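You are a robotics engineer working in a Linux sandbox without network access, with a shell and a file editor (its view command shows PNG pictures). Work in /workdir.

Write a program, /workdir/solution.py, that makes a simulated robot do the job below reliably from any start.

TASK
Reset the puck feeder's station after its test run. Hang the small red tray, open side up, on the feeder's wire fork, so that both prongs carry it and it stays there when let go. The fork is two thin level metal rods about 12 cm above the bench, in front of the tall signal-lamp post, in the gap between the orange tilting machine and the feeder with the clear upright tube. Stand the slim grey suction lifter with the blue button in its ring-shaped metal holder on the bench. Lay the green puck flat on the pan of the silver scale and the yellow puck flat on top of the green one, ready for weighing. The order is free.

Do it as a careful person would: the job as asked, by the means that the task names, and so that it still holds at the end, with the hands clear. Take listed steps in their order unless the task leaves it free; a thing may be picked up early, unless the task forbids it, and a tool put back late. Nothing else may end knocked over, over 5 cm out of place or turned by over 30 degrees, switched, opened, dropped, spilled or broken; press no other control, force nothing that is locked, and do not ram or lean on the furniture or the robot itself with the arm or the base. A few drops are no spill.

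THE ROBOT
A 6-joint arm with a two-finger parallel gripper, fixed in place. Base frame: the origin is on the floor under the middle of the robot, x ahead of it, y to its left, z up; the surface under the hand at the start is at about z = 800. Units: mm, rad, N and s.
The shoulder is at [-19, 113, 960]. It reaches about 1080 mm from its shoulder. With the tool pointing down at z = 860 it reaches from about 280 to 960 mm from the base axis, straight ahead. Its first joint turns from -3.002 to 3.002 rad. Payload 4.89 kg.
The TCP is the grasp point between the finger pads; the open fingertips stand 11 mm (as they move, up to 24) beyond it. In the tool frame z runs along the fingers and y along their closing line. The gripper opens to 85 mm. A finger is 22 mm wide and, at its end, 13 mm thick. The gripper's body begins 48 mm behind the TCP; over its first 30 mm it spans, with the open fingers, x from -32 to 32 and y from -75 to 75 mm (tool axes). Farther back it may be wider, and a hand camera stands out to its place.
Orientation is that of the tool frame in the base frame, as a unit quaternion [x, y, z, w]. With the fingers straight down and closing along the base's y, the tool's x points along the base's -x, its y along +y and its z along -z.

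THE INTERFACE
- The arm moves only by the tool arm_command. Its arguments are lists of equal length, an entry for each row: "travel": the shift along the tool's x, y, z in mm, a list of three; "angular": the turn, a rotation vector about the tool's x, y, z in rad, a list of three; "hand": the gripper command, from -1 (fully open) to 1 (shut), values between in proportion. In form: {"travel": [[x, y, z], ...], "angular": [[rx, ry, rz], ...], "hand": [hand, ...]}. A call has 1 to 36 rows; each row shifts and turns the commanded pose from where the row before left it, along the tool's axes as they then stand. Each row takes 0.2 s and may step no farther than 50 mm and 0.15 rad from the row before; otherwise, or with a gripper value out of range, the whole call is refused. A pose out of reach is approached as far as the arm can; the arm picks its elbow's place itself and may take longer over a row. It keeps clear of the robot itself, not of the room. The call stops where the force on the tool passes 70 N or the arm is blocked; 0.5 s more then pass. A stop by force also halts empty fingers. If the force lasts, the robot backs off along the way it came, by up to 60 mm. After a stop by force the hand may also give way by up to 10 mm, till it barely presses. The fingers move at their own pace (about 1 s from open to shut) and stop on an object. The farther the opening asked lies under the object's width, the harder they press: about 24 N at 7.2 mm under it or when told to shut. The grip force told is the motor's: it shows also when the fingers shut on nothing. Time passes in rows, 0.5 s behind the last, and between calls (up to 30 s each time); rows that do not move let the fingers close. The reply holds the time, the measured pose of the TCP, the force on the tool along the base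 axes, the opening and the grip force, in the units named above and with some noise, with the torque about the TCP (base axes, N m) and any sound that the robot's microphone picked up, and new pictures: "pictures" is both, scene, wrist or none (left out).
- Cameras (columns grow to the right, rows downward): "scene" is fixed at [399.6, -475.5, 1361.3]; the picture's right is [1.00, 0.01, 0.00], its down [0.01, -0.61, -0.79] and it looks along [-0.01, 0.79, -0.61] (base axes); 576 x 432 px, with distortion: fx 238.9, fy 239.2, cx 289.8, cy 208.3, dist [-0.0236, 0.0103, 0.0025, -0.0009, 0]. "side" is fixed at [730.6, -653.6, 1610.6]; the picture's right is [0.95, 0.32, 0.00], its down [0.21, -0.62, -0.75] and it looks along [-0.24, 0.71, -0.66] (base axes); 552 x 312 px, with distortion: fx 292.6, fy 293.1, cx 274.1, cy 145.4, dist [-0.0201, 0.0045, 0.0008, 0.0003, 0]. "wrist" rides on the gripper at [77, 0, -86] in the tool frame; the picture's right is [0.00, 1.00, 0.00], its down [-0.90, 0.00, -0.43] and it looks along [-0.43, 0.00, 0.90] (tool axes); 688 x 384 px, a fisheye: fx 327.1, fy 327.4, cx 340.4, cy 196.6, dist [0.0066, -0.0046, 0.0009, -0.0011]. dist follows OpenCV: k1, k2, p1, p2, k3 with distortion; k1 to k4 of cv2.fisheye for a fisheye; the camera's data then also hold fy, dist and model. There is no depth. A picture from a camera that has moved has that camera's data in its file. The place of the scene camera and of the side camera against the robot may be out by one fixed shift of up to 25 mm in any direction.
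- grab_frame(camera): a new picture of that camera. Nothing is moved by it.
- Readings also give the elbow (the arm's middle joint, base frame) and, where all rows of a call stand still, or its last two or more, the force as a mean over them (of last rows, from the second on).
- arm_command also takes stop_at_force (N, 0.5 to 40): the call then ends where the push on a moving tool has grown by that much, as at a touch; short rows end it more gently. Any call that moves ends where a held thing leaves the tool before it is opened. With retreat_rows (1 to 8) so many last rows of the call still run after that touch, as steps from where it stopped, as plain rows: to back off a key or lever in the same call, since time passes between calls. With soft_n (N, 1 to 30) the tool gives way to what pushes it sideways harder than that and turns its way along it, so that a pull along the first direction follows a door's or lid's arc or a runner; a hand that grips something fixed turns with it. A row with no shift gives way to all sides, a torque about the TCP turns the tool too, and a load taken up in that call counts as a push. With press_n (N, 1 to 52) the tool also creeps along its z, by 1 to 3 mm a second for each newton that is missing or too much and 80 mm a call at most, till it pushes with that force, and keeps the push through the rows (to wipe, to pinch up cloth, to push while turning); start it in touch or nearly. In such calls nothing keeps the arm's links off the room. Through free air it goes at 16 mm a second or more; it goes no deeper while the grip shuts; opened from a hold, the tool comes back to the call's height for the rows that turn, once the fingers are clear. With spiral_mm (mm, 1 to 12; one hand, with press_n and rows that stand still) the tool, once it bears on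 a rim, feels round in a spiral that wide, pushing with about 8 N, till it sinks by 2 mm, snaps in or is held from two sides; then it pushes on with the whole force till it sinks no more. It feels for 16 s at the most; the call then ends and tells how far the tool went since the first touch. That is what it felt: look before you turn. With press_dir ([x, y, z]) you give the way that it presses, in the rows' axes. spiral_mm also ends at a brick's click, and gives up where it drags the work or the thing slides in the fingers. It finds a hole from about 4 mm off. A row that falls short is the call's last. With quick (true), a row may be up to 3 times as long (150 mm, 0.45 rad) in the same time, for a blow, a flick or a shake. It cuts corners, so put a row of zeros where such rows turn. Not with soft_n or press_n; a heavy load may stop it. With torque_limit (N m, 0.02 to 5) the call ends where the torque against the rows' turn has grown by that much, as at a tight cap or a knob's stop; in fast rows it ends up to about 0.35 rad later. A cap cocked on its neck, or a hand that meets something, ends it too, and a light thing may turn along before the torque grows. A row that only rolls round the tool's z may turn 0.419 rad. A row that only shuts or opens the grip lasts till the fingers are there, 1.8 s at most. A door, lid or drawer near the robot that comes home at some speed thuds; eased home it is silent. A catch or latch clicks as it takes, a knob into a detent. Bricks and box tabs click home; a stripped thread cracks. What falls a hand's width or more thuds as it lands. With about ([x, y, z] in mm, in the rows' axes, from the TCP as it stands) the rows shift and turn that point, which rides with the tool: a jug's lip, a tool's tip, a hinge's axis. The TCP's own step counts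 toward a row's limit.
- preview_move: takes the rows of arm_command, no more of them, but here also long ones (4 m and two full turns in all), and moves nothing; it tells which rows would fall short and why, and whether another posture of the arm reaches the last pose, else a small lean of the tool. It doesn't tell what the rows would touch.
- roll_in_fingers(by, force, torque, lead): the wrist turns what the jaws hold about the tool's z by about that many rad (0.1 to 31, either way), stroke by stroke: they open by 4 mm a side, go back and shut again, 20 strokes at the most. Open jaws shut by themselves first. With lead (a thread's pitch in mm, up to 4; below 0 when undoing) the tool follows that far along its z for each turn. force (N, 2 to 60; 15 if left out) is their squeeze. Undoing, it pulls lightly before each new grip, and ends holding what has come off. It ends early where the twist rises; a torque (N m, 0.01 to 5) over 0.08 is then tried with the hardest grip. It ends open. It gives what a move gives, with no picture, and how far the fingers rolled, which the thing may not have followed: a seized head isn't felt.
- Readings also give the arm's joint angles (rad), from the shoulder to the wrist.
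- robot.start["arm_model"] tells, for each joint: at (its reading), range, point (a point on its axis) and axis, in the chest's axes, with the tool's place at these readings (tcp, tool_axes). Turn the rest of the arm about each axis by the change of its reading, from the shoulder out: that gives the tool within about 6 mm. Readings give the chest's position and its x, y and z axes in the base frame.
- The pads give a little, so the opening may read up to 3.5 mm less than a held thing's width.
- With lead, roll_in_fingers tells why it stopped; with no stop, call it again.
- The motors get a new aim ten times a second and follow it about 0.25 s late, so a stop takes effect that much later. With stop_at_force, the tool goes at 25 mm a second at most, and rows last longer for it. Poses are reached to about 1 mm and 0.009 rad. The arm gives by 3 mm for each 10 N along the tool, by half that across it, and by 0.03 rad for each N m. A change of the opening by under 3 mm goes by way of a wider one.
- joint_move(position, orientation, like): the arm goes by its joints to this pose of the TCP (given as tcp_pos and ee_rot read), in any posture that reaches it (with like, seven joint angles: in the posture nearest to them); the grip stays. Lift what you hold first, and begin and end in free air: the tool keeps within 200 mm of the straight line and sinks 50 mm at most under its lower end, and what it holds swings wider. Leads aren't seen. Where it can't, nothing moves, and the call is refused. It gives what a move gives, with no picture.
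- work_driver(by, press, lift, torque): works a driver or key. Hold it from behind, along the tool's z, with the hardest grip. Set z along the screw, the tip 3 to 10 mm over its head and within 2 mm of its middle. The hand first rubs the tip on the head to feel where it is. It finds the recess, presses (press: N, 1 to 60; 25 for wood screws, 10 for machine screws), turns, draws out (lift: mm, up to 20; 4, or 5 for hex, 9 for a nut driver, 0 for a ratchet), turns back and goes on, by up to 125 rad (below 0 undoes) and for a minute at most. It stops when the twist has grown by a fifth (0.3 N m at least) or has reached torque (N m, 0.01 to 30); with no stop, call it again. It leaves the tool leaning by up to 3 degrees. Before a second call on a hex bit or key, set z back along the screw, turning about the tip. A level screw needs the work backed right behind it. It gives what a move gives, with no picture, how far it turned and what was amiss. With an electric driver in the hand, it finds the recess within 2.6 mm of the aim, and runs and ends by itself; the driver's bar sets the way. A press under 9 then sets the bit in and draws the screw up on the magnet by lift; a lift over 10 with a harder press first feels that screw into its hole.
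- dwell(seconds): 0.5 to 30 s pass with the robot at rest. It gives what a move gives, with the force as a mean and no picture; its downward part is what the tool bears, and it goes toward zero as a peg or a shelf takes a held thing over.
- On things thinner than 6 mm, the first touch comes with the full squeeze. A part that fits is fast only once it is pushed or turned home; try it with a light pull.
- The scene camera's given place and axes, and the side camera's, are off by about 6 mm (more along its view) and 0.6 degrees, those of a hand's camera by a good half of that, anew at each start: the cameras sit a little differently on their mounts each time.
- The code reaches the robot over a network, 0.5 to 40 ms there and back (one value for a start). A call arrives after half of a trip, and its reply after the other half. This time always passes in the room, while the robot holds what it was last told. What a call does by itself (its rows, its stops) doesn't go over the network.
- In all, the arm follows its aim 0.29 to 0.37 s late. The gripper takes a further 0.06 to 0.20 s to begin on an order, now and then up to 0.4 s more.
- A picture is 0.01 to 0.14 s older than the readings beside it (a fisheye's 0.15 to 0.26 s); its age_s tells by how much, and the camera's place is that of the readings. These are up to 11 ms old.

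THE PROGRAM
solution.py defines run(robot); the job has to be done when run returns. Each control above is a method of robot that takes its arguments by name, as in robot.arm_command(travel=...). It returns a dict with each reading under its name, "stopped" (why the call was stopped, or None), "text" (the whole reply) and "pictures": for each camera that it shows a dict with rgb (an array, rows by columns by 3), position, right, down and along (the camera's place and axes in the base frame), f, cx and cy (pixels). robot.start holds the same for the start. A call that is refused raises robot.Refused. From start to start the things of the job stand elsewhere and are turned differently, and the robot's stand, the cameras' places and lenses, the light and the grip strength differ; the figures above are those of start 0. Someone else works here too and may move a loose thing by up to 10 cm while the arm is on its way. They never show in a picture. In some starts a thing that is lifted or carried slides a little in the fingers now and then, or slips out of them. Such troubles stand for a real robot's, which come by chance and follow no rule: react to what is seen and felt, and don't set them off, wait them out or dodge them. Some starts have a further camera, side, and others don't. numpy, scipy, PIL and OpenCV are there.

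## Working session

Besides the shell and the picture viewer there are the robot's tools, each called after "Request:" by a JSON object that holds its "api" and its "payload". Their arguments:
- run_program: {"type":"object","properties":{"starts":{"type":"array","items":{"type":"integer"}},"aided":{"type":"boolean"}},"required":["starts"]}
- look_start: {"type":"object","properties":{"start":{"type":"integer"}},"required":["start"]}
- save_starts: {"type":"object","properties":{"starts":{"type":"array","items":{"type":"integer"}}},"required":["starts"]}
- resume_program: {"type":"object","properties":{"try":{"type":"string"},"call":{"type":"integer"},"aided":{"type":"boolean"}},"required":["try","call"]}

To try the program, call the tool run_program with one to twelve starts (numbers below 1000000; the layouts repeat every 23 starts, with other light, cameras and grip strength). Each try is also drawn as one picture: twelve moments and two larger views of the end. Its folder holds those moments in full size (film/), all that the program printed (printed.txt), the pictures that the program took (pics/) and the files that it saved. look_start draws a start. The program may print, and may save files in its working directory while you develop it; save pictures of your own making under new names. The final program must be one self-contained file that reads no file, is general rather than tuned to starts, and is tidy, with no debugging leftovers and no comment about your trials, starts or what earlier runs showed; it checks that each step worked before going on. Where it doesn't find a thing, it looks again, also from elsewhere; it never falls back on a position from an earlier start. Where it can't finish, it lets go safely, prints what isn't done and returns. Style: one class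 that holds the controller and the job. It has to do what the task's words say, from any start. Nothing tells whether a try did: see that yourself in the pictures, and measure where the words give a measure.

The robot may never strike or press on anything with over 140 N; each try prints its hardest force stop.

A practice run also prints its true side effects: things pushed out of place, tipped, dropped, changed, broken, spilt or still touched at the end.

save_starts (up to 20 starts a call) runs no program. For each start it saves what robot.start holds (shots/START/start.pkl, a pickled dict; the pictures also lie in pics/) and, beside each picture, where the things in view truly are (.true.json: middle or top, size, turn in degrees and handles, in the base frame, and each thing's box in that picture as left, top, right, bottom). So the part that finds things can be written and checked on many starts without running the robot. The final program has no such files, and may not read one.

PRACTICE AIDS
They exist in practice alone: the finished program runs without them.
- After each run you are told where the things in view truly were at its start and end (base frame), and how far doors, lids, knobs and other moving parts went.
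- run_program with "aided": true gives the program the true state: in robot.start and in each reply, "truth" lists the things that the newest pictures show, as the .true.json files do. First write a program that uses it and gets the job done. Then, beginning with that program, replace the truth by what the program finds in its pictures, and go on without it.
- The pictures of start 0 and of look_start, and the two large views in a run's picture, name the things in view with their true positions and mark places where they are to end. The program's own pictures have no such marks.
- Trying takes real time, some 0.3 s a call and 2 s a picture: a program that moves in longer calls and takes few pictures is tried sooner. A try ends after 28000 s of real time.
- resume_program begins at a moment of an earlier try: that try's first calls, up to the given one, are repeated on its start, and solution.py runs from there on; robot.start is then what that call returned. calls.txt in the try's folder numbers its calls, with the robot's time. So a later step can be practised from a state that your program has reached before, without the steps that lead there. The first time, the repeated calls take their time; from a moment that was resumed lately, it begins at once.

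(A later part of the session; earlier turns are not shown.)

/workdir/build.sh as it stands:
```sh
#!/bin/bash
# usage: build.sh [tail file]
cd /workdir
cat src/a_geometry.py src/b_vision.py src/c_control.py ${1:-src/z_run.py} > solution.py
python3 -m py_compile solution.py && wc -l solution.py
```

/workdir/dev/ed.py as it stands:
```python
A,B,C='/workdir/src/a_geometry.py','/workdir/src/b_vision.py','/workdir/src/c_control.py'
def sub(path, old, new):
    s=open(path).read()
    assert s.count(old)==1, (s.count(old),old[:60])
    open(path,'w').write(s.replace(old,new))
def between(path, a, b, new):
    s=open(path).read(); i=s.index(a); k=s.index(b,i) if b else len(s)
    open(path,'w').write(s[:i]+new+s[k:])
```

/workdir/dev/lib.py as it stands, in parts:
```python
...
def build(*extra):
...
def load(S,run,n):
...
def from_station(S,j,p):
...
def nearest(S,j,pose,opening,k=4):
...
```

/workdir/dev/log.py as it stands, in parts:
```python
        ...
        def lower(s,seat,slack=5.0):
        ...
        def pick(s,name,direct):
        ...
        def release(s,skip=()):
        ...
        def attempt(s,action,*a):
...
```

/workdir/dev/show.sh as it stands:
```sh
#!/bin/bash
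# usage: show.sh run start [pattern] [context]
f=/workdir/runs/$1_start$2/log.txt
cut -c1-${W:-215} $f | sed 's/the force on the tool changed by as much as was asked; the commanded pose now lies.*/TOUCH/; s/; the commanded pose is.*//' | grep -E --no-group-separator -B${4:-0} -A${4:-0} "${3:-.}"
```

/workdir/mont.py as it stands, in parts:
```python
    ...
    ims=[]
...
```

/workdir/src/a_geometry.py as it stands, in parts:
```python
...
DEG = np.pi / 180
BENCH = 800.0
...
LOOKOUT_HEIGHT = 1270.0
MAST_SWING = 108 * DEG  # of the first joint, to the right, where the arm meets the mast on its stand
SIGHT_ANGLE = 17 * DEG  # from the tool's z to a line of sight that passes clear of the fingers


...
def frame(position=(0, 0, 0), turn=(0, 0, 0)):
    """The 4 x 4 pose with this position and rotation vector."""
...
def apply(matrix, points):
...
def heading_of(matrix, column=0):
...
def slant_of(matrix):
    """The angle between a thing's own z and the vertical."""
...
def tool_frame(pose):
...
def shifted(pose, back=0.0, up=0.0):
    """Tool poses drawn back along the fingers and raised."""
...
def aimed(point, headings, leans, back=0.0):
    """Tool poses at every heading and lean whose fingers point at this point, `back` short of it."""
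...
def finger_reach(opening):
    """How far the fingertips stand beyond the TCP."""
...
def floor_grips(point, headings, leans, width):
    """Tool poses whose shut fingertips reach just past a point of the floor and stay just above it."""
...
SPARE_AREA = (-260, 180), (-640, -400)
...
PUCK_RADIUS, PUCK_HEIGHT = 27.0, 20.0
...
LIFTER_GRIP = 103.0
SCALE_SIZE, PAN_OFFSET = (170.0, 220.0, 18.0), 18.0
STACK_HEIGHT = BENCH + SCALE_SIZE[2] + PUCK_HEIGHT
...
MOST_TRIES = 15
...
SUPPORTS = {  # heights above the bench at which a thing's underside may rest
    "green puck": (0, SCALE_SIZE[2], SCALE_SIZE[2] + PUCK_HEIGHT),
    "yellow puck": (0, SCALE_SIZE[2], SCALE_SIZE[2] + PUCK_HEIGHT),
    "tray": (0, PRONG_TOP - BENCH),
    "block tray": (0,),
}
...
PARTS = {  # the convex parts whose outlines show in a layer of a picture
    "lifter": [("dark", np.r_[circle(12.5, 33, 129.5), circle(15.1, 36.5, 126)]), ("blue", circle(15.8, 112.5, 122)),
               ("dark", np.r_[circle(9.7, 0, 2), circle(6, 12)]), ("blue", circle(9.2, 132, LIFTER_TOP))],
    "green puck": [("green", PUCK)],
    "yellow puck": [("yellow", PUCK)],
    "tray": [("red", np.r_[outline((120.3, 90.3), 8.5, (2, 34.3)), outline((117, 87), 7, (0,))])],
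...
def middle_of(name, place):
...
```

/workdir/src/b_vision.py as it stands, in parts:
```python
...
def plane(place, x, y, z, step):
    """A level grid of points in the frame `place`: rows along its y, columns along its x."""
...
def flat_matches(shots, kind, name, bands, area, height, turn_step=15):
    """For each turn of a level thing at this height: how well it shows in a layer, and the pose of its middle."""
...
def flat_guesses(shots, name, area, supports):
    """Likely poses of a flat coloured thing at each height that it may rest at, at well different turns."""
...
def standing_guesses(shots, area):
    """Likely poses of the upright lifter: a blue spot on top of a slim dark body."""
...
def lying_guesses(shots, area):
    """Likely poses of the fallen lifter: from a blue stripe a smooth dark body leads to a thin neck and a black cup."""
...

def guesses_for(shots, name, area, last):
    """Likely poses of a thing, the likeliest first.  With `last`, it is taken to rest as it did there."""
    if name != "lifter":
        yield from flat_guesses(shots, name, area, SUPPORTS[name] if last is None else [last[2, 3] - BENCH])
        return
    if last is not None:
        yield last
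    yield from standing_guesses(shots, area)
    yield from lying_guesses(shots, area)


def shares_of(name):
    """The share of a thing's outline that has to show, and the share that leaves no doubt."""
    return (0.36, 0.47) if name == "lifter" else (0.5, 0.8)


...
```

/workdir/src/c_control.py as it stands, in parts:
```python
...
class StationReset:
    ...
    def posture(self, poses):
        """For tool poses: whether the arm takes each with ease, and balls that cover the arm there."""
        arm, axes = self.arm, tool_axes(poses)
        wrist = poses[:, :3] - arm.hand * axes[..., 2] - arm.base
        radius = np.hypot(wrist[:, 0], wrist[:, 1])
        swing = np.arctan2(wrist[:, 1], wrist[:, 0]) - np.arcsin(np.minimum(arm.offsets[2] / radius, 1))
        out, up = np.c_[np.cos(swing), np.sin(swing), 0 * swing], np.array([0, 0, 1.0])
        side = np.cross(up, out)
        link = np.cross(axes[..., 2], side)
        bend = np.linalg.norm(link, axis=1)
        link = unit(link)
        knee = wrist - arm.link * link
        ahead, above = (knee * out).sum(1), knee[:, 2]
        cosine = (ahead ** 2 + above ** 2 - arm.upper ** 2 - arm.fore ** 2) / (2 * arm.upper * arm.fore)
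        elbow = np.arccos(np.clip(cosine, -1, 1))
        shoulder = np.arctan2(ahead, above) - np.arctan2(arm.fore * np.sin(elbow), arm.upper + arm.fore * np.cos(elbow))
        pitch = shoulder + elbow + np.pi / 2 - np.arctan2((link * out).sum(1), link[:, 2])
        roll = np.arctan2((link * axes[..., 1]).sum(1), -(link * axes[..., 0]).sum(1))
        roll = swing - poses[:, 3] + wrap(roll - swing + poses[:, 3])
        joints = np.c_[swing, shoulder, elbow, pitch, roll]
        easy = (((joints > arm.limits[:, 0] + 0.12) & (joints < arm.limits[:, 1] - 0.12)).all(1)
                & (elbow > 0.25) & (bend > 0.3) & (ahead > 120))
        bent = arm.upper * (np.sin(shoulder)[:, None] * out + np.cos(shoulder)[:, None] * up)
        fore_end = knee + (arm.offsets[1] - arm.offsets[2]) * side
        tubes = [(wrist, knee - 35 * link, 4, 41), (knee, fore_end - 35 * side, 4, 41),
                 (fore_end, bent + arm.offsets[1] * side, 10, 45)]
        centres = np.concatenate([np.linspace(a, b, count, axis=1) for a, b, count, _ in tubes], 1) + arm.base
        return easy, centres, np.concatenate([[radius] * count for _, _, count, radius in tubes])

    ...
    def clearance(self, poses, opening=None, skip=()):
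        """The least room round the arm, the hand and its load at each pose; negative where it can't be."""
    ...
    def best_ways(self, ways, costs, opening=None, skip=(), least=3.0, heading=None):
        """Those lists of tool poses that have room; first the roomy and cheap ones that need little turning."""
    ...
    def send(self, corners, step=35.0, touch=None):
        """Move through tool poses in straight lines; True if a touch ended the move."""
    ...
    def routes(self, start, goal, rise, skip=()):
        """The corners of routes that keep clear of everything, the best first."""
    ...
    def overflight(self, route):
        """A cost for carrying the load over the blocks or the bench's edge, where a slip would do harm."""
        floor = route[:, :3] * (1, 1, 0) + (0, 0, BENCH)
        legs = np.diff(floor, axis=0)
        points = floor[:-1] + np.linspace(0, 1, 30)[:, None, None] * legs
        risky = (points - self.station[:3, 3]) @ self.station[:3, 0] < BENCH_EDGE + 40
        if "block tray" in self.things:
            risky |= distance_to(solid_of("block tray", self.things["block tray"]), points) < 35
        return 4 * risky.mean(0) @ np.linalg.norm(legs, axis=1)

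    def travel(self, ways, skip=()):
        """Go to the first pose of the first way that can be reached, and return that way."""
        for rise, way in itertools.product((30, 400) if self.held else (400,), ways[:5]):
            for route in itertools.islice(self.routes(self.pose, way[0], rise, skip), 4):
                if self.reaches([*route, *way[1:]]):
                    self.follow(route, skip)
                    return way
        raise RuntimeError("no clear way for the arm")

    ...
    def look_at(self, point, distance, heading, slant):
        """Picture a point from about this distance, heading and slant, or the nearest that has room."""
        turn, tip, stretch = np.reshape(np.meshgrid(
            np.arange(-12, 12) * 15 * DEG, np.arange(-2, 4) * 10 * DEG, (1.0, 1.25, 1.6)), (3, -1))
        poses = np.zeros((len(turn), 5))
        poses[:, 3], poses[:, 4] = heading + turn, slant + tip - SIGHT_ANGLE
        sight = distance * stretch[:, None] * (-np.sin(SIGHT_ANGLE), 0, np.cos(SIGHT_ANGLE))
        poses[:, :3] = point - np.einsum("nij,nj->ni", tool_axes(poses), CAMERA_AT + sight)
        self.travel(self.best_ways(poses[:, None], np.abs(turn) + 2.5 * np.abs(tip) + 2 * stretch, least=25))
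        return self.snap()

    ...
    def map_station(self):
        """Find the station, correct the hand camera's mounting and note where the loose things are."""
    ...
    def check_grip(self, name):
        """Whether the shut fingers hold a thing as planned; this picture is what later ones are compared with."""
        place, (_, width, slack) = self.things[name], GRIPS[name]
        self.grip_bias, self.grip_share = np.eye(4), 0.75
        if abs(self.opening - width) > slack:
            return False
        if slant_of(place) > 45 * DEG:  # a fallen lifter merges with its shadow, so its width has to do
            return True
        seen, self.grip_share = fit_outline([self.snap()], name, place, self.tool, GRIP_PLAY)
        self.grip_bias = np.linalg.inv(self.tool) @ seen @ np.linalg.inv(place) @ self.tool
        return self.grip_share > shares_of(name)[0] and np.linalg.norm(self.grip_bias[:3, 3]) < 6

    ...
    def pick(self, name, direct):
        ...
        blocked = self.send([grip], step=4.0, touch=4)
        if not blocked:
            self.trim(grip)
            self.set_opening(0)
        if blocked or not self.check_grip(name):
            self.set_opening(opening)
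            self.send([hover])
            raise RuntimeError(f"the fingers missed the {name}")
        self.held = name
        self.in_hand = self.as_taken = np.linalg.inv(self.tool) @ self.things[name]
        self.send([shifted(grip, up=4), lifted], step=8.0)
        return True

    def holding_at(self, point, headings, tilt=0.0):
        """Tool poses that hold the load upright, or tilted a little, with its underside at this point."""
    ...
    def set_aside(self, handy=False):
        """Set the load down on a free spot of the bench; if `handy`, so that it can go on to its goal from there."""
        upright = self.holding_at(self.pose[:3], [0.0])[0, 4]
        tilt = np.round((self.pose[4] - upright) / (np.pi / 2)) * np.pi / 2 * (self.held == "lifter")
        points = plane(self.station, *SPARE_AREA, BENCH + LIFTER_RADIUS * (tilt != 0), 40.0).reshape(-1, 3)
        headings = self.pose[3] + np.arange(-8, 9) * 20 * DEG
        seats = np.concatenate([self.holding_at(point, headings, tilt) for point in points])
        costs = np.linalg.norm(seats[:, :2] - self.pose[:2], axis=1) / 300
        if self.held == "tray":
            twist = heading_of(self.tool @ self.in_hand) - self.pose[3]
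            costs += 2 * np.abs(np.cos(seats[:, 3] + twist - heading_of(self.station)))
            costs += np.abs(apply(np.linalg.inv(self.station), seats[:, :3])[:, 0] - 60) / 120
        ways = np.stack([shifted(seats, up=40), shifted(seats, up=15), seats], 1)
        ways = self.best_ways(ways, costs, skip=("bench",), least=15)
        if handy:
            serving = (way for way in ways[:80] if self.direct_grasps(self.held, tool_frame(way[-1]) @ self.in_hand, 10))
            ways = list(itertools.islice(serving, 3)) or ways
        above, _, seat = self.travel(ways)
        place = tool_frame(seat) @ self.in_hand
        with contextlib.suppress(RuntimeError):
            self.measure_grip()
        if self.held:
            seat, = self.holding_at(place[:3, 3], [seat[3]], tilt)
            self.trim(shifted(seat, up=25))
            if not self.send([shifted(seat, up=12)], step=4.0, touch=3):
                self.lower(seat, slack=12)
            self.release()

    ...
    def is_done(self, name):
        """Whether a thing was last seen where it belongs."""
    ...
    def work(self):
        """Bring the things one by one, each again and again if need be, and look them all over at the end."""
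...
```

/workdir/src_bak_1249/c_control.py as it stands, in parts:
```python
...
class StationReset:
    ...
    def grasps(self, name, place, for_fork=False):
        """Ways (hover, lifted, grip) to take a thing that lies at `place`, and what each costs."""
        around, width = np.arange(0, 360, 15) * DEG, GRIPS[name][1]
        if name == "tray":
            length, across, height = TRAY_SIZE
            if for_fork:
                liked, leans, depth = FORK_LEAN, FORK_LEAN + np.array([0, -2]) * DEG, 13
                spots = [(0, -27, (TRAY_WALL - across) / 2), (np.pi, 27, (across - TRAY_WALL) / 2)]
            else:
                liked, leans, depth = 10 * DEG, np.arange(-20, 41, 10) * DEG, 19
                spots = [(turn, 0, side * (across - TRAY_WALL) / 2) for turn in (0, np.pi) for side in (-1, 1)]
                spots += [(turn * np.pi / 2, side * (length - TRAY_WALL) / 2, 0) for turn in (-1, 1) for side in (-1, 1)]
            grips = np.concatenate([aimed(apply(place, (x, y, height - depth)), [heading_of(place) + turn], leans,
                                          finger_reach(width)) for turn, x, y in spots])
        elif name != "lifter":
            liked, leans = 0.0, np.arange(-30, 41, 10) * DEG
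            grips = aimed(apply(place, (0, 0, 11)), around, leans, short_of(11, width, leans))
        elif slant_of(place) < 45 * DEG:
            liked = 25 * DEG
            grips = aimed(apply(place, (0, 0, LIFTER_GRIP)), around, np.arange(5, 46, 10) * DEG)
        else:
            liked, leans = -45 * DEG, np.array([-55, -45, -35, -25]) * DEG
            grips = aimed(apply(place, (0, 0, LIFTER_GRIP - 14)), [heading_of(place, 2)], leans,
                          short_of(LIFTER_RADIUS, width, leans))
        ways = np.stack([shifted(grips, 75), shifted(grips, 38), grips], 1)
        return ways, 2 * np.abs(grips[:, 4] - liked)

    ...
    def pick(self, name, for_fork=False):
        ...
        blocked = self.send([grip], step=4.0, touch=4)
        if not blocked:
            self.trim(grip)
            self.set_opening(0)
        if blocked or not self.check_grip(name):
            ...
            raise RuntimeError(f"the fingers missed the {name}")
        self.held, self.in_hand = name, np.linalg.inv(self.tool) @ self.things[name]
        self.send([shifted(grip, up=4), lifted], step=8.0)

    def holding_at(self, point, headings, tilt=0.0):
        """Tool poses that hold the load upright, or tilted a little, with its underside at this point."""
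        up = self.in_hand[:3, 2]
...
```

```bash
cd /workdir && cat > /tmp/p.py <<'E'
import sys; sys.path.insert(0,'dev')
from ed import *
sub(A,'''MAST_SWING = 108 * DEG  # of the first joint, to the right, where the arm meets the mast on its stand
''','''MAST_SWING = 108 * DEG  # of the first joint, to the right, where the arm meets the mast on its stand
MAST_GAP = 80.0  # how far to the right the elbow may lean back before it meets that mast
''')
sub(C,'''        easy = (((joints > arm.limits[:, 0] + 0.12) & (joints < arm.limits[:, 1] - 0.12)).all(1)
                & (elbow > 0.25) & (bend > 0.3) & (ahead > 120))
        bent = arm.upper * (np.sin(shoulder)[:, None] * out + np.cos(shoulder)[:, None] * up)
''','''        bent = arm.upper * (np.sin(shoulder)[:, None] * out + np.cos(shoulder)[:, None] * up)
        easy = (((joints > arm.limits[:, 0] + 0.12) & (joints < arm.limits[:, 1] - 0.12)).all(1)
                & (elbow > 0.25) & (bend > 0.3) & (ahead > 120) & ((shoulder > 0) | (bent[:, 1] > -MAST_GAP)))
''')
sub(C,'''        self.travel(self.best_ways(poses[:, None], np.abs(turn) + 2.5 * np.abs(tip) + 2 * stretch, least=25))
''','''        ways = self.best_ways(poses[:, None], np.abs(turn) + 2.5 * np.abs(tip) + 2 * stretch, least=25)
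        self.travel(ways[:2] + ways[6::12])
''')
sub(C,'''        """A cost for carrying the load over the blocks or the bench's edge, where a slip would do harm."""''',
'''        """A cost for carrying the load over the blocks, the tare button or the bench's edge, where a slip does harm."""''')
sub(C,'''        return 4 * risky''','''        if "scale" in self.things:
            risky |= np.linalg.norm(points - apply(self.things["scale"], TARE_BUTTON), axis=-1) < 60
        return 4 * risky''')
sub(A,"SCALE_SIZE, PAN_OFFSET = (170.0, 220.0, 18.0), 18.0","SCALE_SIZE, PAN_OFFSET, TARE_BUTTON = (170.0, 220.0, 18.0), 18.0, (55.0, -86.0, 0.0)")
# puck on its rim
sub(A,'''    if name != "lifter":
        leans =''','''    if name != "lifter" and slant_of(place) > 60 * DEG:
        headings, leans = heading_of(place, 2) + np.array([0, np.pi]), np.arange(-65, -14, 10) * DEG
        return aimed(middle_of(name, place), headings, leans, finger_reach(width) - 5), -50 * DEG
    if name != "lifter":
        leans =''')
between(B,'def guesses_for','def shares_of','''def rim_guesses(shots, name, area):
    """Poses of a puck that stands on its rim, facing every way, where its colour shows best."""
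    answer, middle = flat_matches(shots, PARTS[name][0][0], name, [(-100, -12, 1), (6, 18, -1)], area, PUCK_RADIUS)[0]
    upended = frame(turn=(0, np.pi / 2, 0)) @ frame((0, 0, -PUCK_HEIGHT / 2))
    return [middle @ frame(turn=(0, 0, turn * DEG)) @ upended for turn in range(0, 180, 30) if answer > 0.25]


def guesses_for(shots, name, area, last):
    """Likely poses of a thing, the likeliest first.  With `last`, it is taken to rest as it did there."""
    if last is not None and (name == "lifter" or slant_of(last) > 4 * DEG):
        yield last
    if name == "lifter":
        yield from standing_guesses(shots, area)
        yield from lying_guesses(shots, area)
        return
    yield from flat_guesses(shots, name, area, SUPPORTS[name] if last is None else [last[2, 3] - BENCH])
    if "puck" in name and last is None:
        yield from rim_guesses(shots, name, area)


''')
sub(C,'''        self.held = name
        self.in_hand = self.as_taken = np.linalg.inv(self.tool) @ self.things[name]
''','''        self.held, self.in_hand = name, np.linalg.inv(self.tool) @ self.things[name]
        if "puck" in name and self.in_hand[2, 2] > 0:  # taken from its rim, it will lie on its other face
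            self.in_hand = self.in_hand @ frame((0, 0, PUCK_HEIGHT), (np.pi, 0, 0))
        self.as_taken = self.in_hand
''')
sub(C,'''        if slant_of(place) > 45 * DEG:  # a fallen''','''        if name == "lifter" and slant_of(place) > 45 * DEG:  # a fallen''')
sub(C,"so its width has to do","its width has to do")
E
python3 /tmp/p.py; grep -n "slant_of(place) > 45" src/c_control.py; cat dev/e12.py
```

```text
424:        if name == "lifter" and slant_of(place) > 45 * DEG:  # a fallen lifter merges with its shadow, its width has to do
# kinematic dry run of all layouts with true poses
import sys,time; sys.path.insert(0,'dev')
from lib import *
S=build(); D=S.DEG
np.set_printoptions(suppress=True,linewidth=200)
def setup(n):
    j=fake(S,n); T=tab2.truth(n); a=S.heading_of(j.station); pk=['green puck','yellow puck']
    for t in T:
        c=t.get('centre',t.get('top')); P=lambda yaw:S.frame((c[0],c[1],800),(0,0,yaw*D))
        if t['name']=='catch tray': j.things['tray']=P(t['yaw']+90)
        if t['name']=='suction lifter': j.things['lifter']=P(0)
        if t['name']=='puck': j.things[pk.pop()]=P(0)
        if t['name']=='bench scale pan':
            j.things['scale']=P(t['yaw'])@S.frame((0,-18,0)); j.things['block tray']=P(t['yaw'])@S.frame((235,-38,0))
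    j.fork=j.at(0,0,925); j.log=[]; j.pose=np.r_[j.at(-250,-660,1100),a,0]; j.tool=S.tool_frame(j.pose)
    def send(c,step=35,touch=None):
        j.pose=np.array(c[-1]); j.tool=S.tool_frame(j.pose); return False
    j.send=send; j.check_grip=lambda n:True; fol=j.follow
    def follow(r,skip):
        P=S.interpolate([j.pose,*r],10,10); c=j.clearance(P,skip=skip)
        if j.held and len(P)>3: j.log.append('[%dcm hi%d nar%d o%d]'%(len(P),(P[:,2]>j.pose[2]+40).sum(),(c<18).sum(),j.overflight(np.array([j.pose,*r]))/80))
        fol(r,skip)
    j.follow=follow
    def so(o): j.opening=o if o>0 else S.GRIPS[j.cur][1]
    j.set_opening=so; j.snap=lambda:None; j.note=lambda *a:True; j.measure_grip=lambda:None; j.find_fork=lambda:None
    j.lower=lambda seat,slack=5:(send([seat]),True)[1]
    pick=j.pick
    def pk_(name,direct):
        j.cur=name; r=pick(name,direct); j.log.append('%s l%d'%(name[:2],round(j.pose[4]/D)) if r else '%s-no'%name[:2]); return r
    j.pick=pk_
    rel=j.release
    def rel_(skip=()):
        j.log.append('c%d'%j.clearance([j.pose],skip=(*skip,'bench'))[0]); rel(skip)
    j.release=rel_
    class Refused(Exception): pass
    j.robot.Refused=Refused; j.map_station=lambda:None
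    return j
if __name__=='__main__':
  for n in map(int,sys.argv[1:]) if len(sys.argv)>1 else range(23):
    j=setup(n); t=time.time(); print(n,len(j.things),end=' '); j.run(); print('   ',' '.join(j.log),'%.0fs'%(time.time()-t))
```

```bash
cd /workdir && sed -i 's/finger_reach(width) - 5), -50/finger_reach(width) - 3), -50/' src/a_geometry.py && cat > /tmp/p.py <<'E'
import sys; sys.path.insert(0,'dev')
from ed import *
sub(C,'''        if name == "lifter" and slant_of(place) > 45 * DEG:  # a fallen lifter merges with its shadow, its width has to do
            return True
''','''        if name == "lifter" and slant_of(place) > 45 * DEG:
            return True  # a fallen lifter merges with its shadow, so its width has to do
''')
E
python3 /tmp/p.py; (python3 -u dev/e12.py 0 1 2 3 4 5 6 7 8 9 10 11 > /tmp/o1 2>&1 & python3 -u dev/e12.py 12 13 14 15 16 17 18 19 20 21 22 > /tmp/o2 2>&1; wait; cat /tmp/o1 /tmp/o2 | tr '\n' ' ' | sed 's/s \([0-9]\+ 6 \)/s\n\1/g' | cut -c1-230)
```

```text
0 6 done     li l25 [14cm hi2 nar1 o0] c39 tr-no tr l10 [33cm hi0 nar0 o0] c40 tr l38 [47cm hi20 nar1 o0] c9 gr l0 [74cm hi0 nar13 o0] c40 ye l0 [57cm hi0 nar0 o0] c40 3s
1 6 done     li l25 [15cm hi2 nar1 o0] c40 tr l38 [66cm hi16 nar1 o0] c9 gr l30 [63cm hi0 nar0 o0] c40 ye l30 [59cm hi0 nar0 o0] c40 2s
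2 6 done     li l25 [12cm hi1 nar1 o0] c39 tr l38 [69cm hi25 nar1 o0] c10 gr l-10 [66cm hi0 nar0 o0] c40 ye l0 [51cm hi0 nar0 o0] c40 2s
3 6 done     li l25 [38cm hi2 nar1 o0] c40 tr l38 [85cm hi34 nar12 o0] c9 gr l-10 [58cm hi0 nar0 o0] c40 ye l20 [52cm hi0 nar0 o2] c40 2s
4 6 done     li l25 [23cm hi2 nar1 o0] c40 tr-no tr l10 [34cm hi0 nar0 o0] c40 tr l38 [46cm hi20 nar1 o0] c9 gr l20 [61cm hi0 nar0 o0] c40 ye l0 [54cm hi0 nar0 o0] c40 2s
5 6 done     li l25 [39cm hi4 nar1 o0] c40 tr l38 [58cm hi17 nar5 o0] c9 gr l0 [50cm hi0 nar0 o2] c40 ye l0 [35cm hi0 nar0 o2] c40 2s
6 6 done     li l25 [32cm hi2 nar1 o0] c39 tr l38 [72cm hi34 nar6 o0] c10 gr l-10 [55cm hi0 nar0 o0] c40 ye l0 [52cm hi0 nar0 o0] c40 2s
7 6 done     li l25 [23cm hi2 nar1 o0] c40 tr-no tr l10 [43cm hi0 nar0 o0] c25 tr l38 [49cm hi34 nar1 o0] c11 gr l30 [62cm hi0 nar0 o0] c40 ye l0 [44cm hi0 nar0 o0] c40 2s
8 6 done     li l25 [27cm hi2 nar2 o0] c40 tr l38 [51cm hi20 nar1 o0] c9 gr l-10 [60cm hi0 nar0 o0] c40 ye l0 [58cm hi0 nar0 o3] c40 1s
9 6 done     li l25 [17cm hi2 nar1 o0] c40 tr l38 [40cm hi16 nar1 o0] c9 gr l0 [67cm hi0 nar0 o0] c40 ye l0 [49cm hi0 nar0 o2] c40 3s
10 6 done     li l25 [34cm hi2 nar1 o0] c40 tr l38 [62cm hi25 nar1 o0] c9 gr l20 [59cm hi0 nar0 o0] c38 ye l0 [40cm hi0 nar0 o0] c24 1s
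11 6 done     li l25 [21cm hi2 nar1 o0] c39 tr l38 [56cm hi20 nar1 o0] c13 gr l10 [63cm hi0 nar1 o0] c40 ye l0 [55cm hi0 nar0 o0] c40 1s
12 6 done     li l25 [16cm hi2 nar1 o0] c40 tr l38 [36cm hi25 nar0 o0] c9 gr l10 [57cm hi0 nar0 o0] c30 ye l0 [46cm hi0 nar0 o0] c29 1s
13 6 done     li l25 [19cm hi2 nar1 o0] c40 tr-no tr l10 [50cm hi0 nar0 o1] c34 tr l38 [36cm hi23 nar1 o0] c8 gr l0 [46cm hi0 nar0 o2] c40 ye l10 [49cm hi0 nar0 o7] c40 3s
14 6 done     li l25 [13cm hi1 nar1 o0] c40 tr-no tr l0 [12cm hi0 nar0 o0] c40 tr l38 [32cm hi21 nar1 o0] c9 gr l40 [60cm hi0 nar0 o0] c40 ye l-10 [55cm hi0 nar0 o5] c40 2s
15 6 done     li l25 [16cm hi2 nar1 o0] c39 tr l38 [54cm hi25 nar1 o0] c9 gr l0 [56cm hi0 nar0 o0] c27 ye l20 [60cm hi0 nar0 o1] c40 1s
16 6 done     li l25 [40cm hi9 nar1 o0] c40 tr l38 [44cm hi20 nar1 o0] c9 gr l0 [52cm hi0 nar0 o0] c40 ye l20 [56cm hi0 nar0 o0] c17 1s
17 6 done     li l25 [34cm hi2 nar1 o0] c40 tr-no tr l10 [28cm hi0 nar0 o0] c34 tr l38 [42cm hi20 nar0 o0] c9 gr-no gr l20 [29cm hi0 nar15 o0] c18 gr l0 [47cm hi0 nar0 o0] c19 ye l10 [58cm hi0 nar0 o0] c30 4s
18 6 done     li l25 [10cm hi1 nar1 o2] c39 tr l38 [44cm hi25 nar0 o0] c9 gr l-10 [53cm hi0 nar0 o0] c40 ye l0 [64cm hi0 nar0 o0] c40 1s
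19 6 done     li l25 [34cm hi2 nar1 o0] c40 tr l38 [50cm hi25 nar1 o0] c9 gr l-10 [55cm hi0 nar0 o0] c40 ye l20 [57cm hi0 nar0 o6] c29 3s
20 6 done     li l25 [27cm hi2 nar1 o0] c39 tr l38 [54cm hi25 nar1 o0] c9 gr l0 [46cm hi0 nar0 o0] c40 ye l0 [60cm hi0 nar0 o0] c40 3s
21 6 done     li l25 [42cm hi6 nar1 o0] c40 tr l38 [46cm hi25 nar0 o0] c10 gr l20 [56cm hi0 nar0 o0] c19 ye l-10 [47cm hi0 nar0 o3] c19 2s
22 6 done     li l25 [18cm hi2 nar1 o0] c39 tr l38 [59cm hi25 nar1 o0] c9 gr l-10 [55cm hi0 nar0 o0] c40 ye l0 [39cm hi0 nar0 o0] c40 1s 
```

```bash
cd /workdir && cat > dev/t_rim.py <<'E'


def main(j):
    global JOB, MOST_TRIES, grip_poses
    JOB=('green puck','yellow puck'); MOST_TRIES=4
    j.map_station(); gp=grip_poses
    grip_poses=lambda n,p,d:(floor_grips(p[:3,3],np.arange(0,360,15)*DEG,np.array([40,45])*DEG,53.5),45*DEG)
    if not j.pick('green puck',False): return
    grip_poses=gp
    pts=plane(j.station,*SPARE_AREA,BENCH+27,40.0).reshape(-1,3)
    seats=np.concatenate([j.holding_at(p,j.pose[3]+np.arange(-8,9)*20*DEG,-np.pi/2) for p in pts])
    ways=j.best_ways(np.stack([shifted(seats,up=50),shifted(seats,up=10),seats],1),np.random.default_rng(1).uniform(0,1,len(seats)),skip=('bench',),least=12)
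    w=j.travel(ways); j.send([w[1]],step=5); j.lower(w[2],10); j.release()
    j.things['green puck']=frame(np.r_[j.things['green puck'][:2,3]+(20,-20),BENCH])
    j.attempt(j.locate,'green puck'); j.work(); print('done',[j.is_done(n) for n in JOB])
E
cat dev/log.py dev/t_rim.py > /tmp/tail.py; ./build.sh /tmp/tail.py
```

```text
1511 solution.py
```

Request:
{"api": "run_program", "payload": {"starts": [1,9,15], "aided": true}}

```text
start 1: the program ran to its end; ended at 251 s after 215 calls; force stops 0; side effects: none; picture: runs/022_start1/film.png
truly, at the start (base frame, mm): catch tray middle [393.0, 383.0, 817.0], turned 167.0 degrees; tray fork under the feeder outlet top [75.0, 789.0, 925.0], turned 45.0 degrees; suction lifter middle [639.0, 488.0, 864.0], turned -55.0 degrees; lifter holder top [711.0, 329.0, 842.0], turned 45.0 degrees; puck middle [545.0, 681.0, 810.0], turned -155.0 degrees; bench scale pan top [406.0, 82.0, 818.0], turned 45.0 degrees; puck middle [443.0, 709.0, 810.0], turned 155.0 degrees; bench scale tare button middle [518.0, 47.0, 819.0], slid to -0.0 (shut 0.0, open 2.0); square block middle [579.0, 156.0, 814.0], turned 50.0 degrees; square block middle [535.0, 200.0, 814.0], turned 56.0 degrees; bench scale middle [419.0, 69.0, 809.0], turned 45.0 degrees; square block middle [622.0, 199.0, 814.0], turned 37.0 degrees; square block middle [578.0, 243.0, 814.0], turned 42.0 degrees
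truly, at the end (base frame, mm): catch tray middle [393.0, 383.0, 817.0], turned 167.0 degrees; tray fork under the feeder outlet top [75.0, 789.0, 925.0], turned 45.0 degrees; suction lifter middle [639.0, 488.0, 864.0], turned -55.0 degrees; lifter holder top [711.0, 329.0, 842.0], turned 45.0 degrees; puck middle [407.0, 85.0, 828.0], turned -137.0 degrees; bench scale pan top [406.0, 82.0, 818.0], turned 45.0 degrees; puck middle [407.0, 83.0, 848.0], turned 155.0 degrees; bench scale middle [419.0, 69.0, 809.0], turned 45.0 degrees; bench scale tare button middle [518.0, 47.0, 819.0], slid to -0.0 (shut 0.0, open 2.0); square block middle [535.0, 200.0, 814.0], turned 56.0 degrees; square block middle [579.0, 156.0, 814.0], turned 50.0 degrees; square block middle [578.0, 243.0, 814.0], turned 42.0 degrees; square block middle [622.0, 199.0, 814.0], turned 37.0 degrees; block tray middle [599.0, 221.0, 808.0], turned 44.0 degrees; square block middle [620.0, 285.0, 814.0], turned 51.0 degrees; square block middle [664.0, 241.0, 814.0], turned 47.0 degrees
truly, parts that move: bench scale tare button slides from 0 (shut) to 2 (open) mm: -0 at the start, -0 to -0 on the way, -0 at the end; orange cradle turns from -45 (shut) to 45 (open) degrees: 41 at the start, 41 to 41 on the way, 41 at the end; lifter button slides from 0 (shut) to 2 (open) mm: -0 at the start, -0 to -0 on the way, -0 at the end; mode switch turns from -35 (shut) to 35 (open) degrees: 35 at the start, 35 to 35 on the way, 35 at the end; pendant feed key slides from 0 (shut) to 2 (open) mm: -0 at the start, -0 to -0 on the way, -0 at the end; scan key slides from 0 (shut) to 2 (open) mm: -0 at the start, -0 to -0 on the way, -0 at the end; clear key slides from 0 (shut) to 2 (open) mm: -0 at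 the start, -0 to -0 on the way, -0 at the end; pusher slides from 0 (shut) to 78 (open) mm: 0 at the start, 0 to 0 on the way, 0 at the end
trouble: the fingers missed the yellow puck
done [True, True]

start 9: the program ran to its end; ended at 239 s after 195 calls; force stops 0; side effects: none; picture: runs/022_start9/film.png
truly, at the start (base frame, mm): catch tray middle [674.0, 164.0, 817.0], turned -30.0 degrees; tray fork under the feeder outlet top [661.0, 555.0, 925.0], turned 0.0 degrees; suction lifter middle [892.0, -69.0, 864.0], turned -136.0 degrees; lifter holder top [785.0, -220.0, 842.0], turned 0.0 degrees; puck middle [792.0, 202.0, 810.0], turned 120.0 degrees; bench scale pan top [395.0, -88.0, 818.0], turned 0.0 degrees; puck middle [788.0, 307.0, 810.0], turned 7.0 degrees; bench scale tare button middle [450.0, -192.0, 819.0], slid to -0.0 (shut 0.0, open 2.0); square block middle [570.0, -158.0, 814.0], turned 5.0 degrees; square block middle [630.0, -158.0, 814.0], turned -8.0 degrees; square block middle [570.0, -96.0, 814.0], turned 11.0 degrees; bench scale middle [395.0, -106.0, 809.0], turned 0.0 degrees; block tray middle [630.0, -126.0, 808.0], turned -1.0 degrees; square block middle [630.0, -96.0, 814.0], turned -3.0 degrees; square block middle [690.0, -158.0, 814.0], turned 2.0 degrees
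truly, at the end (base frame, mm): catch tray middle [674.0, 164.0, 817.0], turned -30.0 degrees; tray fork under the feeder outlet top [661.0, 555.0, 925.0], turned 0.0 degrees; suction lifter middle [892.0, -69.0, 864.0], turned -136.0 degrees; lifter holder top [785.0, -220.0, 842.0], turned 0.0 degrees; puck middle [392.0, -88.0, 828.0], turned -108.0 degrees; bench scale pan top [395.0, -88.0, 818.0], turned 0.0 degrees; puck middle [392.0, -87.0, 848.0], turned 7.0 degrees; bench scale middle [395.0, -106.0, 809.0], turned 0.0 degrees; bench scale tare button middle [450.0, -192.0, 819.0], slid to -0.0 (shut 0.0, open 2.0); square block middle [570.0, -96.0, 814.0], turned 11.0 degrees; square block middle [570.0, -158.0, 814.0], turned 5.0 degrees; square block middle [630.0, -96.0, 814.0], turned -3.0 degrees; square block middle [630.0, -158.0, 814.0], turned -8.0 degrees; block tray middle [630.0, -126.0, 808.0], turned -1.0 degrees; square block middle [690.0, -96.0, 814.0], turned 6.0 degrees; square block middle [690.0, -158.0, 814.0], turned 2.0 degrees
truly, parts that move: bench scale tare button slides from 0 (shut) to 2 (open) mm: -0 at the start, -0 to -0 on the way, -0 at the end; orange cradle turns from -45 (shut) to 45 (open) degrees: 41 at the start, 41 to 41 on the way, 41 at the end; lifter button slides from 0 (shut) to 2 (open) mm: -0 at the start, -0 to -0 on the way, -0 at the end; mode switch turns from -35 (shut) to 35 (open) degrees: 35 at the start, 35 to 35 on the way, 35 at the end; pendant feed key slides from 0 (shut) to 2 (open) mm: -0 at the start, -0 to -0 on the way, -0 at the end; scan key slides from 0 (shut) to 2 (open) mm: -0 at the start, -0 to -0 on the way, -0 at the end; clear key slides from 0 (shut) to 2 (open) mm: -0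 at the start, -0 to -0 on the way, -0 at the end; pusher slides from 0 (shut) to 78 (open) mm: 0 at the start, 0 to 0 on the way, 0 at the end
done [True, True]

start 15: the program ran to its end; ended at 300 s after 249 calls; force stops 0; side effects: none; picture: runs/022_start15/film.png
truly, at the start (base frame, mm): catch tray middle [605.0, 155.0, 817.0], turned 88.0 degrees; tray fork under the feeder outlet top [611.0, 655.0, 925.0], turned 0.0 degrees; suction lifter middle [827.0, 24.0, 864.0], turned -114.0 degrees; lifter holder top [735.0, -120.0, 842.0], turned 0.0 degrees; puck middle [848.0, 172.0, 810.0], turned 19.0 degrees; bench scale pan top [345.0, -62.0, 818.0], turned 0.0 degrees; puck middle [779.0, 259.0, 810.0], turned 124.0 degrees; square block middle [520.0, -132.0, 814.0], turned 5.0 degrees; square block middle [520.0, -70.0, 814.0], turned 11.0 degrees; bench scale tare button middle [400.0, -166.0, 819.0], slid to -0.0 (shut 0.0, open 2.0); square block middle [580.0, -132.0, 814.0], turned -8.0 degrees
truly, at the end (base frame, mm): catch tray middle [605.0, 155.0, 817.0], turned 88.0 degrees; tray fork under the feeder outlet top [611.0, 655.0, 925.0], turned 0.0 degrees; suction lifter middle [827.0, 24.0, 864.0], turned -114.0 degrees; lifter holder top [735.0, -120.0, 842.0], turned 0.0 degrees; puck middle [342.0, -61.0, 828.0], turned 93.0 degrees; bench scale pan top [345.0, -62.0, 818.0], turned 0.0 degrees; puck middle [339.0, -60.0, 848.0], turned 94.0 degrees; bench scale middle [345.0, -80.0, 809.0], turned 0.0 degrees; bench scale tare button middle [400.0, -166.0, 819.0], slid to -0.0 (shut 0.0, open 2.0); square block middle [520.0, -70.0, 814.0], turned 11.0 degrees; square block middle [520.0, -132.0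, 814.0], turned 5.0 degrees; square block middle [580.0, -70.0, 814.0], turned -3.0 degrees; square block middle [580.0, -132.0, 814.0], turned -8.0 degrees; block tray middle [580.0, -100.0, 808.0], turned -1.0 degrees; square block middle [640.0, -70.0, 814.0], turned 6.0 degrees; square block middle [640.0, -132.0, 814.0], turned 2.0 degrees
truly, parts that move: bench scale tare button slides from 0 (shut) to 2 (open) mm: -0 at the start, -0 to -0 on the way, -0 at the end; orange cradle turns from -45 (shut) to 45 (open) degrees: 41 at the start, 41 to 41 on the way, 41 at the end; lifter button slides from 0 (shut) to 2 (open) mm: -0 at the start, -0 to -0 on the way, -0 at the end; pendant feed key slides from 0 (shut) to 2 (open) mm: -0 at the start, -0 to -0 on the way, -0 at the end; scan key slides from 0 (shut) to 2 (open) mm: -0 at the start, -0 to -0 on the way, -0 at the end; mode switch turns from -35 (shut) to 35 (open) degrees: 35 at the start, 35 to 35 on the way, 35 at the end; clear key slides from 0 (shut) to 2 (open) mm: -0 at the start, -0 to -0 on the way, -0 at the end
trouble: no clear way for the arm
trouble: no clear way for the arm
trouble: no clear way for the arm
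done [True, True]
```

```bash
cd /workdir && for n in 1 9 15; do echo == $n; W=185 dev/show.sh 022 $n | grep -v preview | sed -n '10,$p' | grep -vE "yellow|note scale" | head -$([ $n = 15 ] && echo 40 || echo 9); done
```

```text
== 1
  60   68.0 lower True dz -1.4 [ -35.2 -632.6  831.9   15.5  -50.2] F [-0.2, 0.6, 0.1]
  62   72.3 released [   9.  -621.2  871.4   15.5  -50.5]
  71   80.8 note green puck pics 13 - 14 shares [0.41, 0.39, 0.31, 0.61, 0.15, 0.41, 0.99] at [493.1 303.8 827. ] slant 90.0 ERR [1.1 0.8 0. ] true tilt 90
  80   88.6 PICK green puck True
  85   94.4 note green puck pics 17 - 17 shares [0.99] at [492.7 304.  827. ] slant 90.0 ERR [0.7 1.  0. ] true tilt 90
  97  110.1 picked [ -12.4 -627.7  866.2   15.7  -45. ] w 54.0 F [0.7, -1.1, -0.6] 22.8 bias [-2.   0.3  4.4] [-0.3  2.3  0.2] share 1.00
 101  116.4 grip green puck pic 19 shares 1 [1.0] 1.0
 101  116.4      moved [ 1.8 -0.3 -2.8] [ 0.5 -2.8 -0.5] at [404.5  80.5 857.9] slant 2.6 ERR [ 0.5 -2.5  2.9] true tilt 0 | before:  [0.8 0.1 1.6] true tilt 0
 108  122.8 lower True dz 3.7 [-274.2 -737.8  843.4   30.7   42.1] F [-0.6, 0.7, -0.3]
== 9
  64   79.6 lower True dz -0.2 [ 146.  -414.1  833.9   80.   -49.9] F [0.2, 0.2, 0.5]
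  66   83.2 released [ 150.8 -383.6  858.9   79.9  -49.7]
  75   92.1 note green puck pics 13 - 14 shares [0.45, 0.68, 0.32, 0.66, 0.11, 0.64, 1.0] at [805.4 123.4 827. ] slant 90.0 ERR [-0.6 -0.6 -0. ] true tilt 90
  84  101.6 PICK green puck True
  84  101.6 no room
  84  101.6 PICK green puck False
  89  107.2 note green puck pics 17 - 17 shares [1.0] at [806.  122.8 827. ] slant 90.0 ERR [ 0.  -1.2 -0. ] true tilt 90
  99  121.0 picked [ 138.3 -476.3  857.7 -100.6  -55. ] w 53.7 F [-0.2, -0.3, -0.3] 24.6 bias [-0.1  0.5  0.8] [-0.  -0.2 -0.1] share 1.00
 103  126.9 grip green puck pic 19 shares 1 [1.0] 1.0
== 15
  62   75.4 lower True dz 0.7 [-193.4 -482.2  834.2   -5.   -50.1] F [-0.2, 0.0, -0.5]
  64   79.8 released [-148.5 -486.3  871.8   -5.1  -49.6]
  73   88.7 note green puck pics 13 - 14 shares [0.27, 0.65, 0.35, 0.98] at [400.2 170.  827.3] slant 89.9 ERR [-0.8 -0.   0.3] true tilt 90
  82   96.8 PICK green puck True
  82   96.8 no room
  82   96.8 PICK green puck False
  87  101.6 note green puck pics 17 - 17 shares [0.97] at [400.9 170.7 827.3] slant 89.9 ERR [-0.1  0.7  0.3] true tilt 90
  98  116.1 picked [-177.7 -486.6  871.6   -4.5  -34.9] w 53.9 F [-0.6, 0.0, -1.2] 24.7 bias [0.1 0.9 0. ] [-0.4  0.7  0.3] share 0.99
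  98  116.1 TROUBLE no clear way for the arm [-177.7 -486.6  871.6   -4.5  -34.9] ['bring', 'set_aside', 'travel']
 101  123.1 released [-144.3 -489.6  890.6   -4.6  -35. ]
 111  134.7 note green puck pics 19 - 20 shares [0.38, 0.67, 0.38, 0.99] at [422.4 173.5 827.2] slant 88.7 ERR [-0.6  0.5  0.2] true tilt 90
 120  142.8 PICK green puck True
 120  142.8 no room
 120  142.8 PICK green puck False
 125  147.4 note green puck pics 23 - 23 shares [1.0] at [423.4 173.7 827.2] slant 88.7 ERR [0.4 0.7 0.2] true tilt 90
 133  159.2 picked [-154.7 -483.5  871.1   -4.9  -35.1] w 53.3 F [0.2, -0.2, -0.9] 24.6 bias [-0.1  1.1  1.4] [ 0.1 -0.6 -0.5] share 1.00
 133  159.2 TROUBLE no clear way for the arm [-154.7 -483.5  871.1   -4.9  -35.1] ['bring', 'set_aside', 'travel']
 136  166.5 released [-120.3 -486.6  889.3   -5.   -34.9]
 146  177.9 note green puck pics 25 - 26 shares [0.32, 0.68, 0.36, 1.0] at [445.5 171.7 825.9] slant 88.5 ERR [-0.5  0.7 -1.1] true tilt 90
 155  186.0 PICK green puck True
 160  195.1 note green puck pics 29 - 29 shares [0.93] at [444.9 170.2 825.9] slant 88.5 ERR [-1.1 -0.8 -1.1] true tilt 90
 171  209.6 picked [-196.4 -483.   870.9  175.6  -34.7] w 53.7 F [0.2, 0.0, -0.3] 24.3 bias [ 0.8  0.5 -1.1] [-0.1  1.9 -0. ] share 1.00
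 175  215.4 grip green puck pic 31 shares 1 [0.99] 0.99
 175  215.4      moved [-0.1  1.2  1.7] [-0.1  2.3 -0.2] at [341.2 -58.6 853.2] slant 2.4 ERR [-0.8  1.4  0.2] true tilt 178 | before:  [0.6 0.6 1.7] true tilt 178
 175  215.4 TROUBLE no clear way for the arm [-265.7 -728.   865.1  100.7   53.8] ['bring', 'deliver', 'travel']
 178  221.1 released [-261.7 -752.7  859.2  100.7   54. ]
 188  231.4 note green puck pics 32 - 33 shares [0.92] at [340.6 -61.2 828. ] slant 0.0 ERR [-1.4 -0.2 -0. ] true tilt 180
 207  256.6 picked [ 167.7 -395.6  860.1   74.9   -0. ] w 54.0 F [-0.3, 0.2, -0.4] 24.1 bias [ 0.7  1.9 -1. ] [-0.4 -1.1  0. ] share 1.00
 211  262.9      moved [-0.1 -0.4  1. ] [ 0.1 -1.2 -0. ] at [372.9 -30.  876.3] slant 1.0 ERR [ 0.9 -1.  -1.7] true tilt 0 | before:  [ 0.3 -0.9 -0.7] true tilt 0
 211  262.9 note green puck pics 36 - 36 shares [1.0] at [340.7 -60.4 828. ] slant 0.0 ERR [-1.3  0.6 -0. ] true tilt 180
 220  273.3 lower True dz -0.7 [-270.6 -714.8  862.4   45.    -1.3] F [-1.3, -0.4, 0.6]
 222  277.7 released [-269.  -714.1  922.8   44.9   -1.7]
 249  300.4 note green puck pics 41 - 42 shares [0.0] at [338.9 -59.9 828. ] slant 0.0 ERR [-3.1  1.1 -0. ] true tilt 180
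 249  300.4 END cpu 8 pics 43
```

```bash
cd /workdir && grep -c preview runs/022_start15/log.txt; cat > /tmp/t.py <<'E'
import sys,re,time; sys.path.insert(0,'dev')
from lib import *
S=build(); np.set_printoptions(suppress=True,precision=1,linewidth=200)
j,sh=load(S,'022',15); s=sh[18]; j.things=dict(s.things); j.held='green puck'; j.in_hand=np.linalg.inv(s.tool)@s.things['green puck']
print(j.in_hand)
if j.in_hand[2,2]>0: j.in_hand=j.in_hand@S.frame((0,0,20),(np.pi,0,0))
j.pose=from_station(S,j,(-177.7,-486.6,871.6,-4.5,-34.9)); j.tool=S.tool_frame(j.pose); j.opening=53.9
print(j.clearance([j.pose]),nearest(S,j,j.pose,54))
def tr(ways,skip=()):
    print(len(ways))
    for w in ways[:5]:
        print(S.apply(np.linalg.inv(j.station),w[0,:3]),w[0,3:]/S.DEG,j.clearance(w),len(list(j.routes(j.pose,w[0],400))))
    sys.exit()
j.travel=tr; j.set_aside(True)
E
python3 /tmp/t.py
```

```text
0
[[ 0.6 -0.   0.8 -8.6]
 [ 0.1  1.   0.   0.3]
 [-0.8  0.1  0.6 11.9]
 [ 0.   0.   0.   1. ]]
[29.9] [(42.7, 'cradle motor', [0.0, 70.0, -42.0, 8.0]), (78.2, 'cradle gearbox', [0.0, 62.0, -95.0, 9.0]), (80.7, 'cradle upright', [0.0, 70.0, -42.0, 8.0]), (83.9, 'cradle neck', [0.0, 70.0, -42.0, 8.0])]
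0
```

```bash
cd /workdir && cat > /tmp/p.py <<'E'
import sys; sys.path.insert(0,'dev')
from ed import *
sub(C,'''        ways = self.best_ways(poses[:, None], np.abs(turn) + 2.5 * np.abs(tip) + 2 * stretch, least=25)
        self.travel(ways[:2] + ways[6::12])
''','''        self.travel(self.best_ways(poses[:, None], np.abs(turn) + 2.5 * np.abs(tip) + 2 * stretch, least=25))
''')
sub(C,'''        for rise, way in itertools.product((30, 400) if self.held else (400,), ways[:5]):''','''        for rise, way in itertools.product((30, 400) if self.held else (400,), ways[:4] + ways[8:80:18]):''')
sub(C,'''skip=("bench",), least=15)''','''skip=("bench",), least=5)''')
E
python3 /tmp/p.py; python3 /tmp/t.py | tail -6; ./build.sh dev/log.py
```

```text
[[ 0.6 -0.   0.8 -8.6]
 [ 0.1  1.   0.   0.3]
 [-0.8  0.1  0.6 11.9]
 [ 0.   0.   0.   1. ]]
[29.9] [(42.7, 'cradle motor', [0.0, 70.0, -42.0, 8.0]), (78.2, 'cradle gearbox', [0.0, 62.0, -95.0, 9.0]), (80.7, 'cradle upright', [0.0, 70.0, -42.0, 8.0]), (83.9, 'cradle neck', [0.0, 70.0, -42.0, 8.0])]
0
1495 solution.py
```

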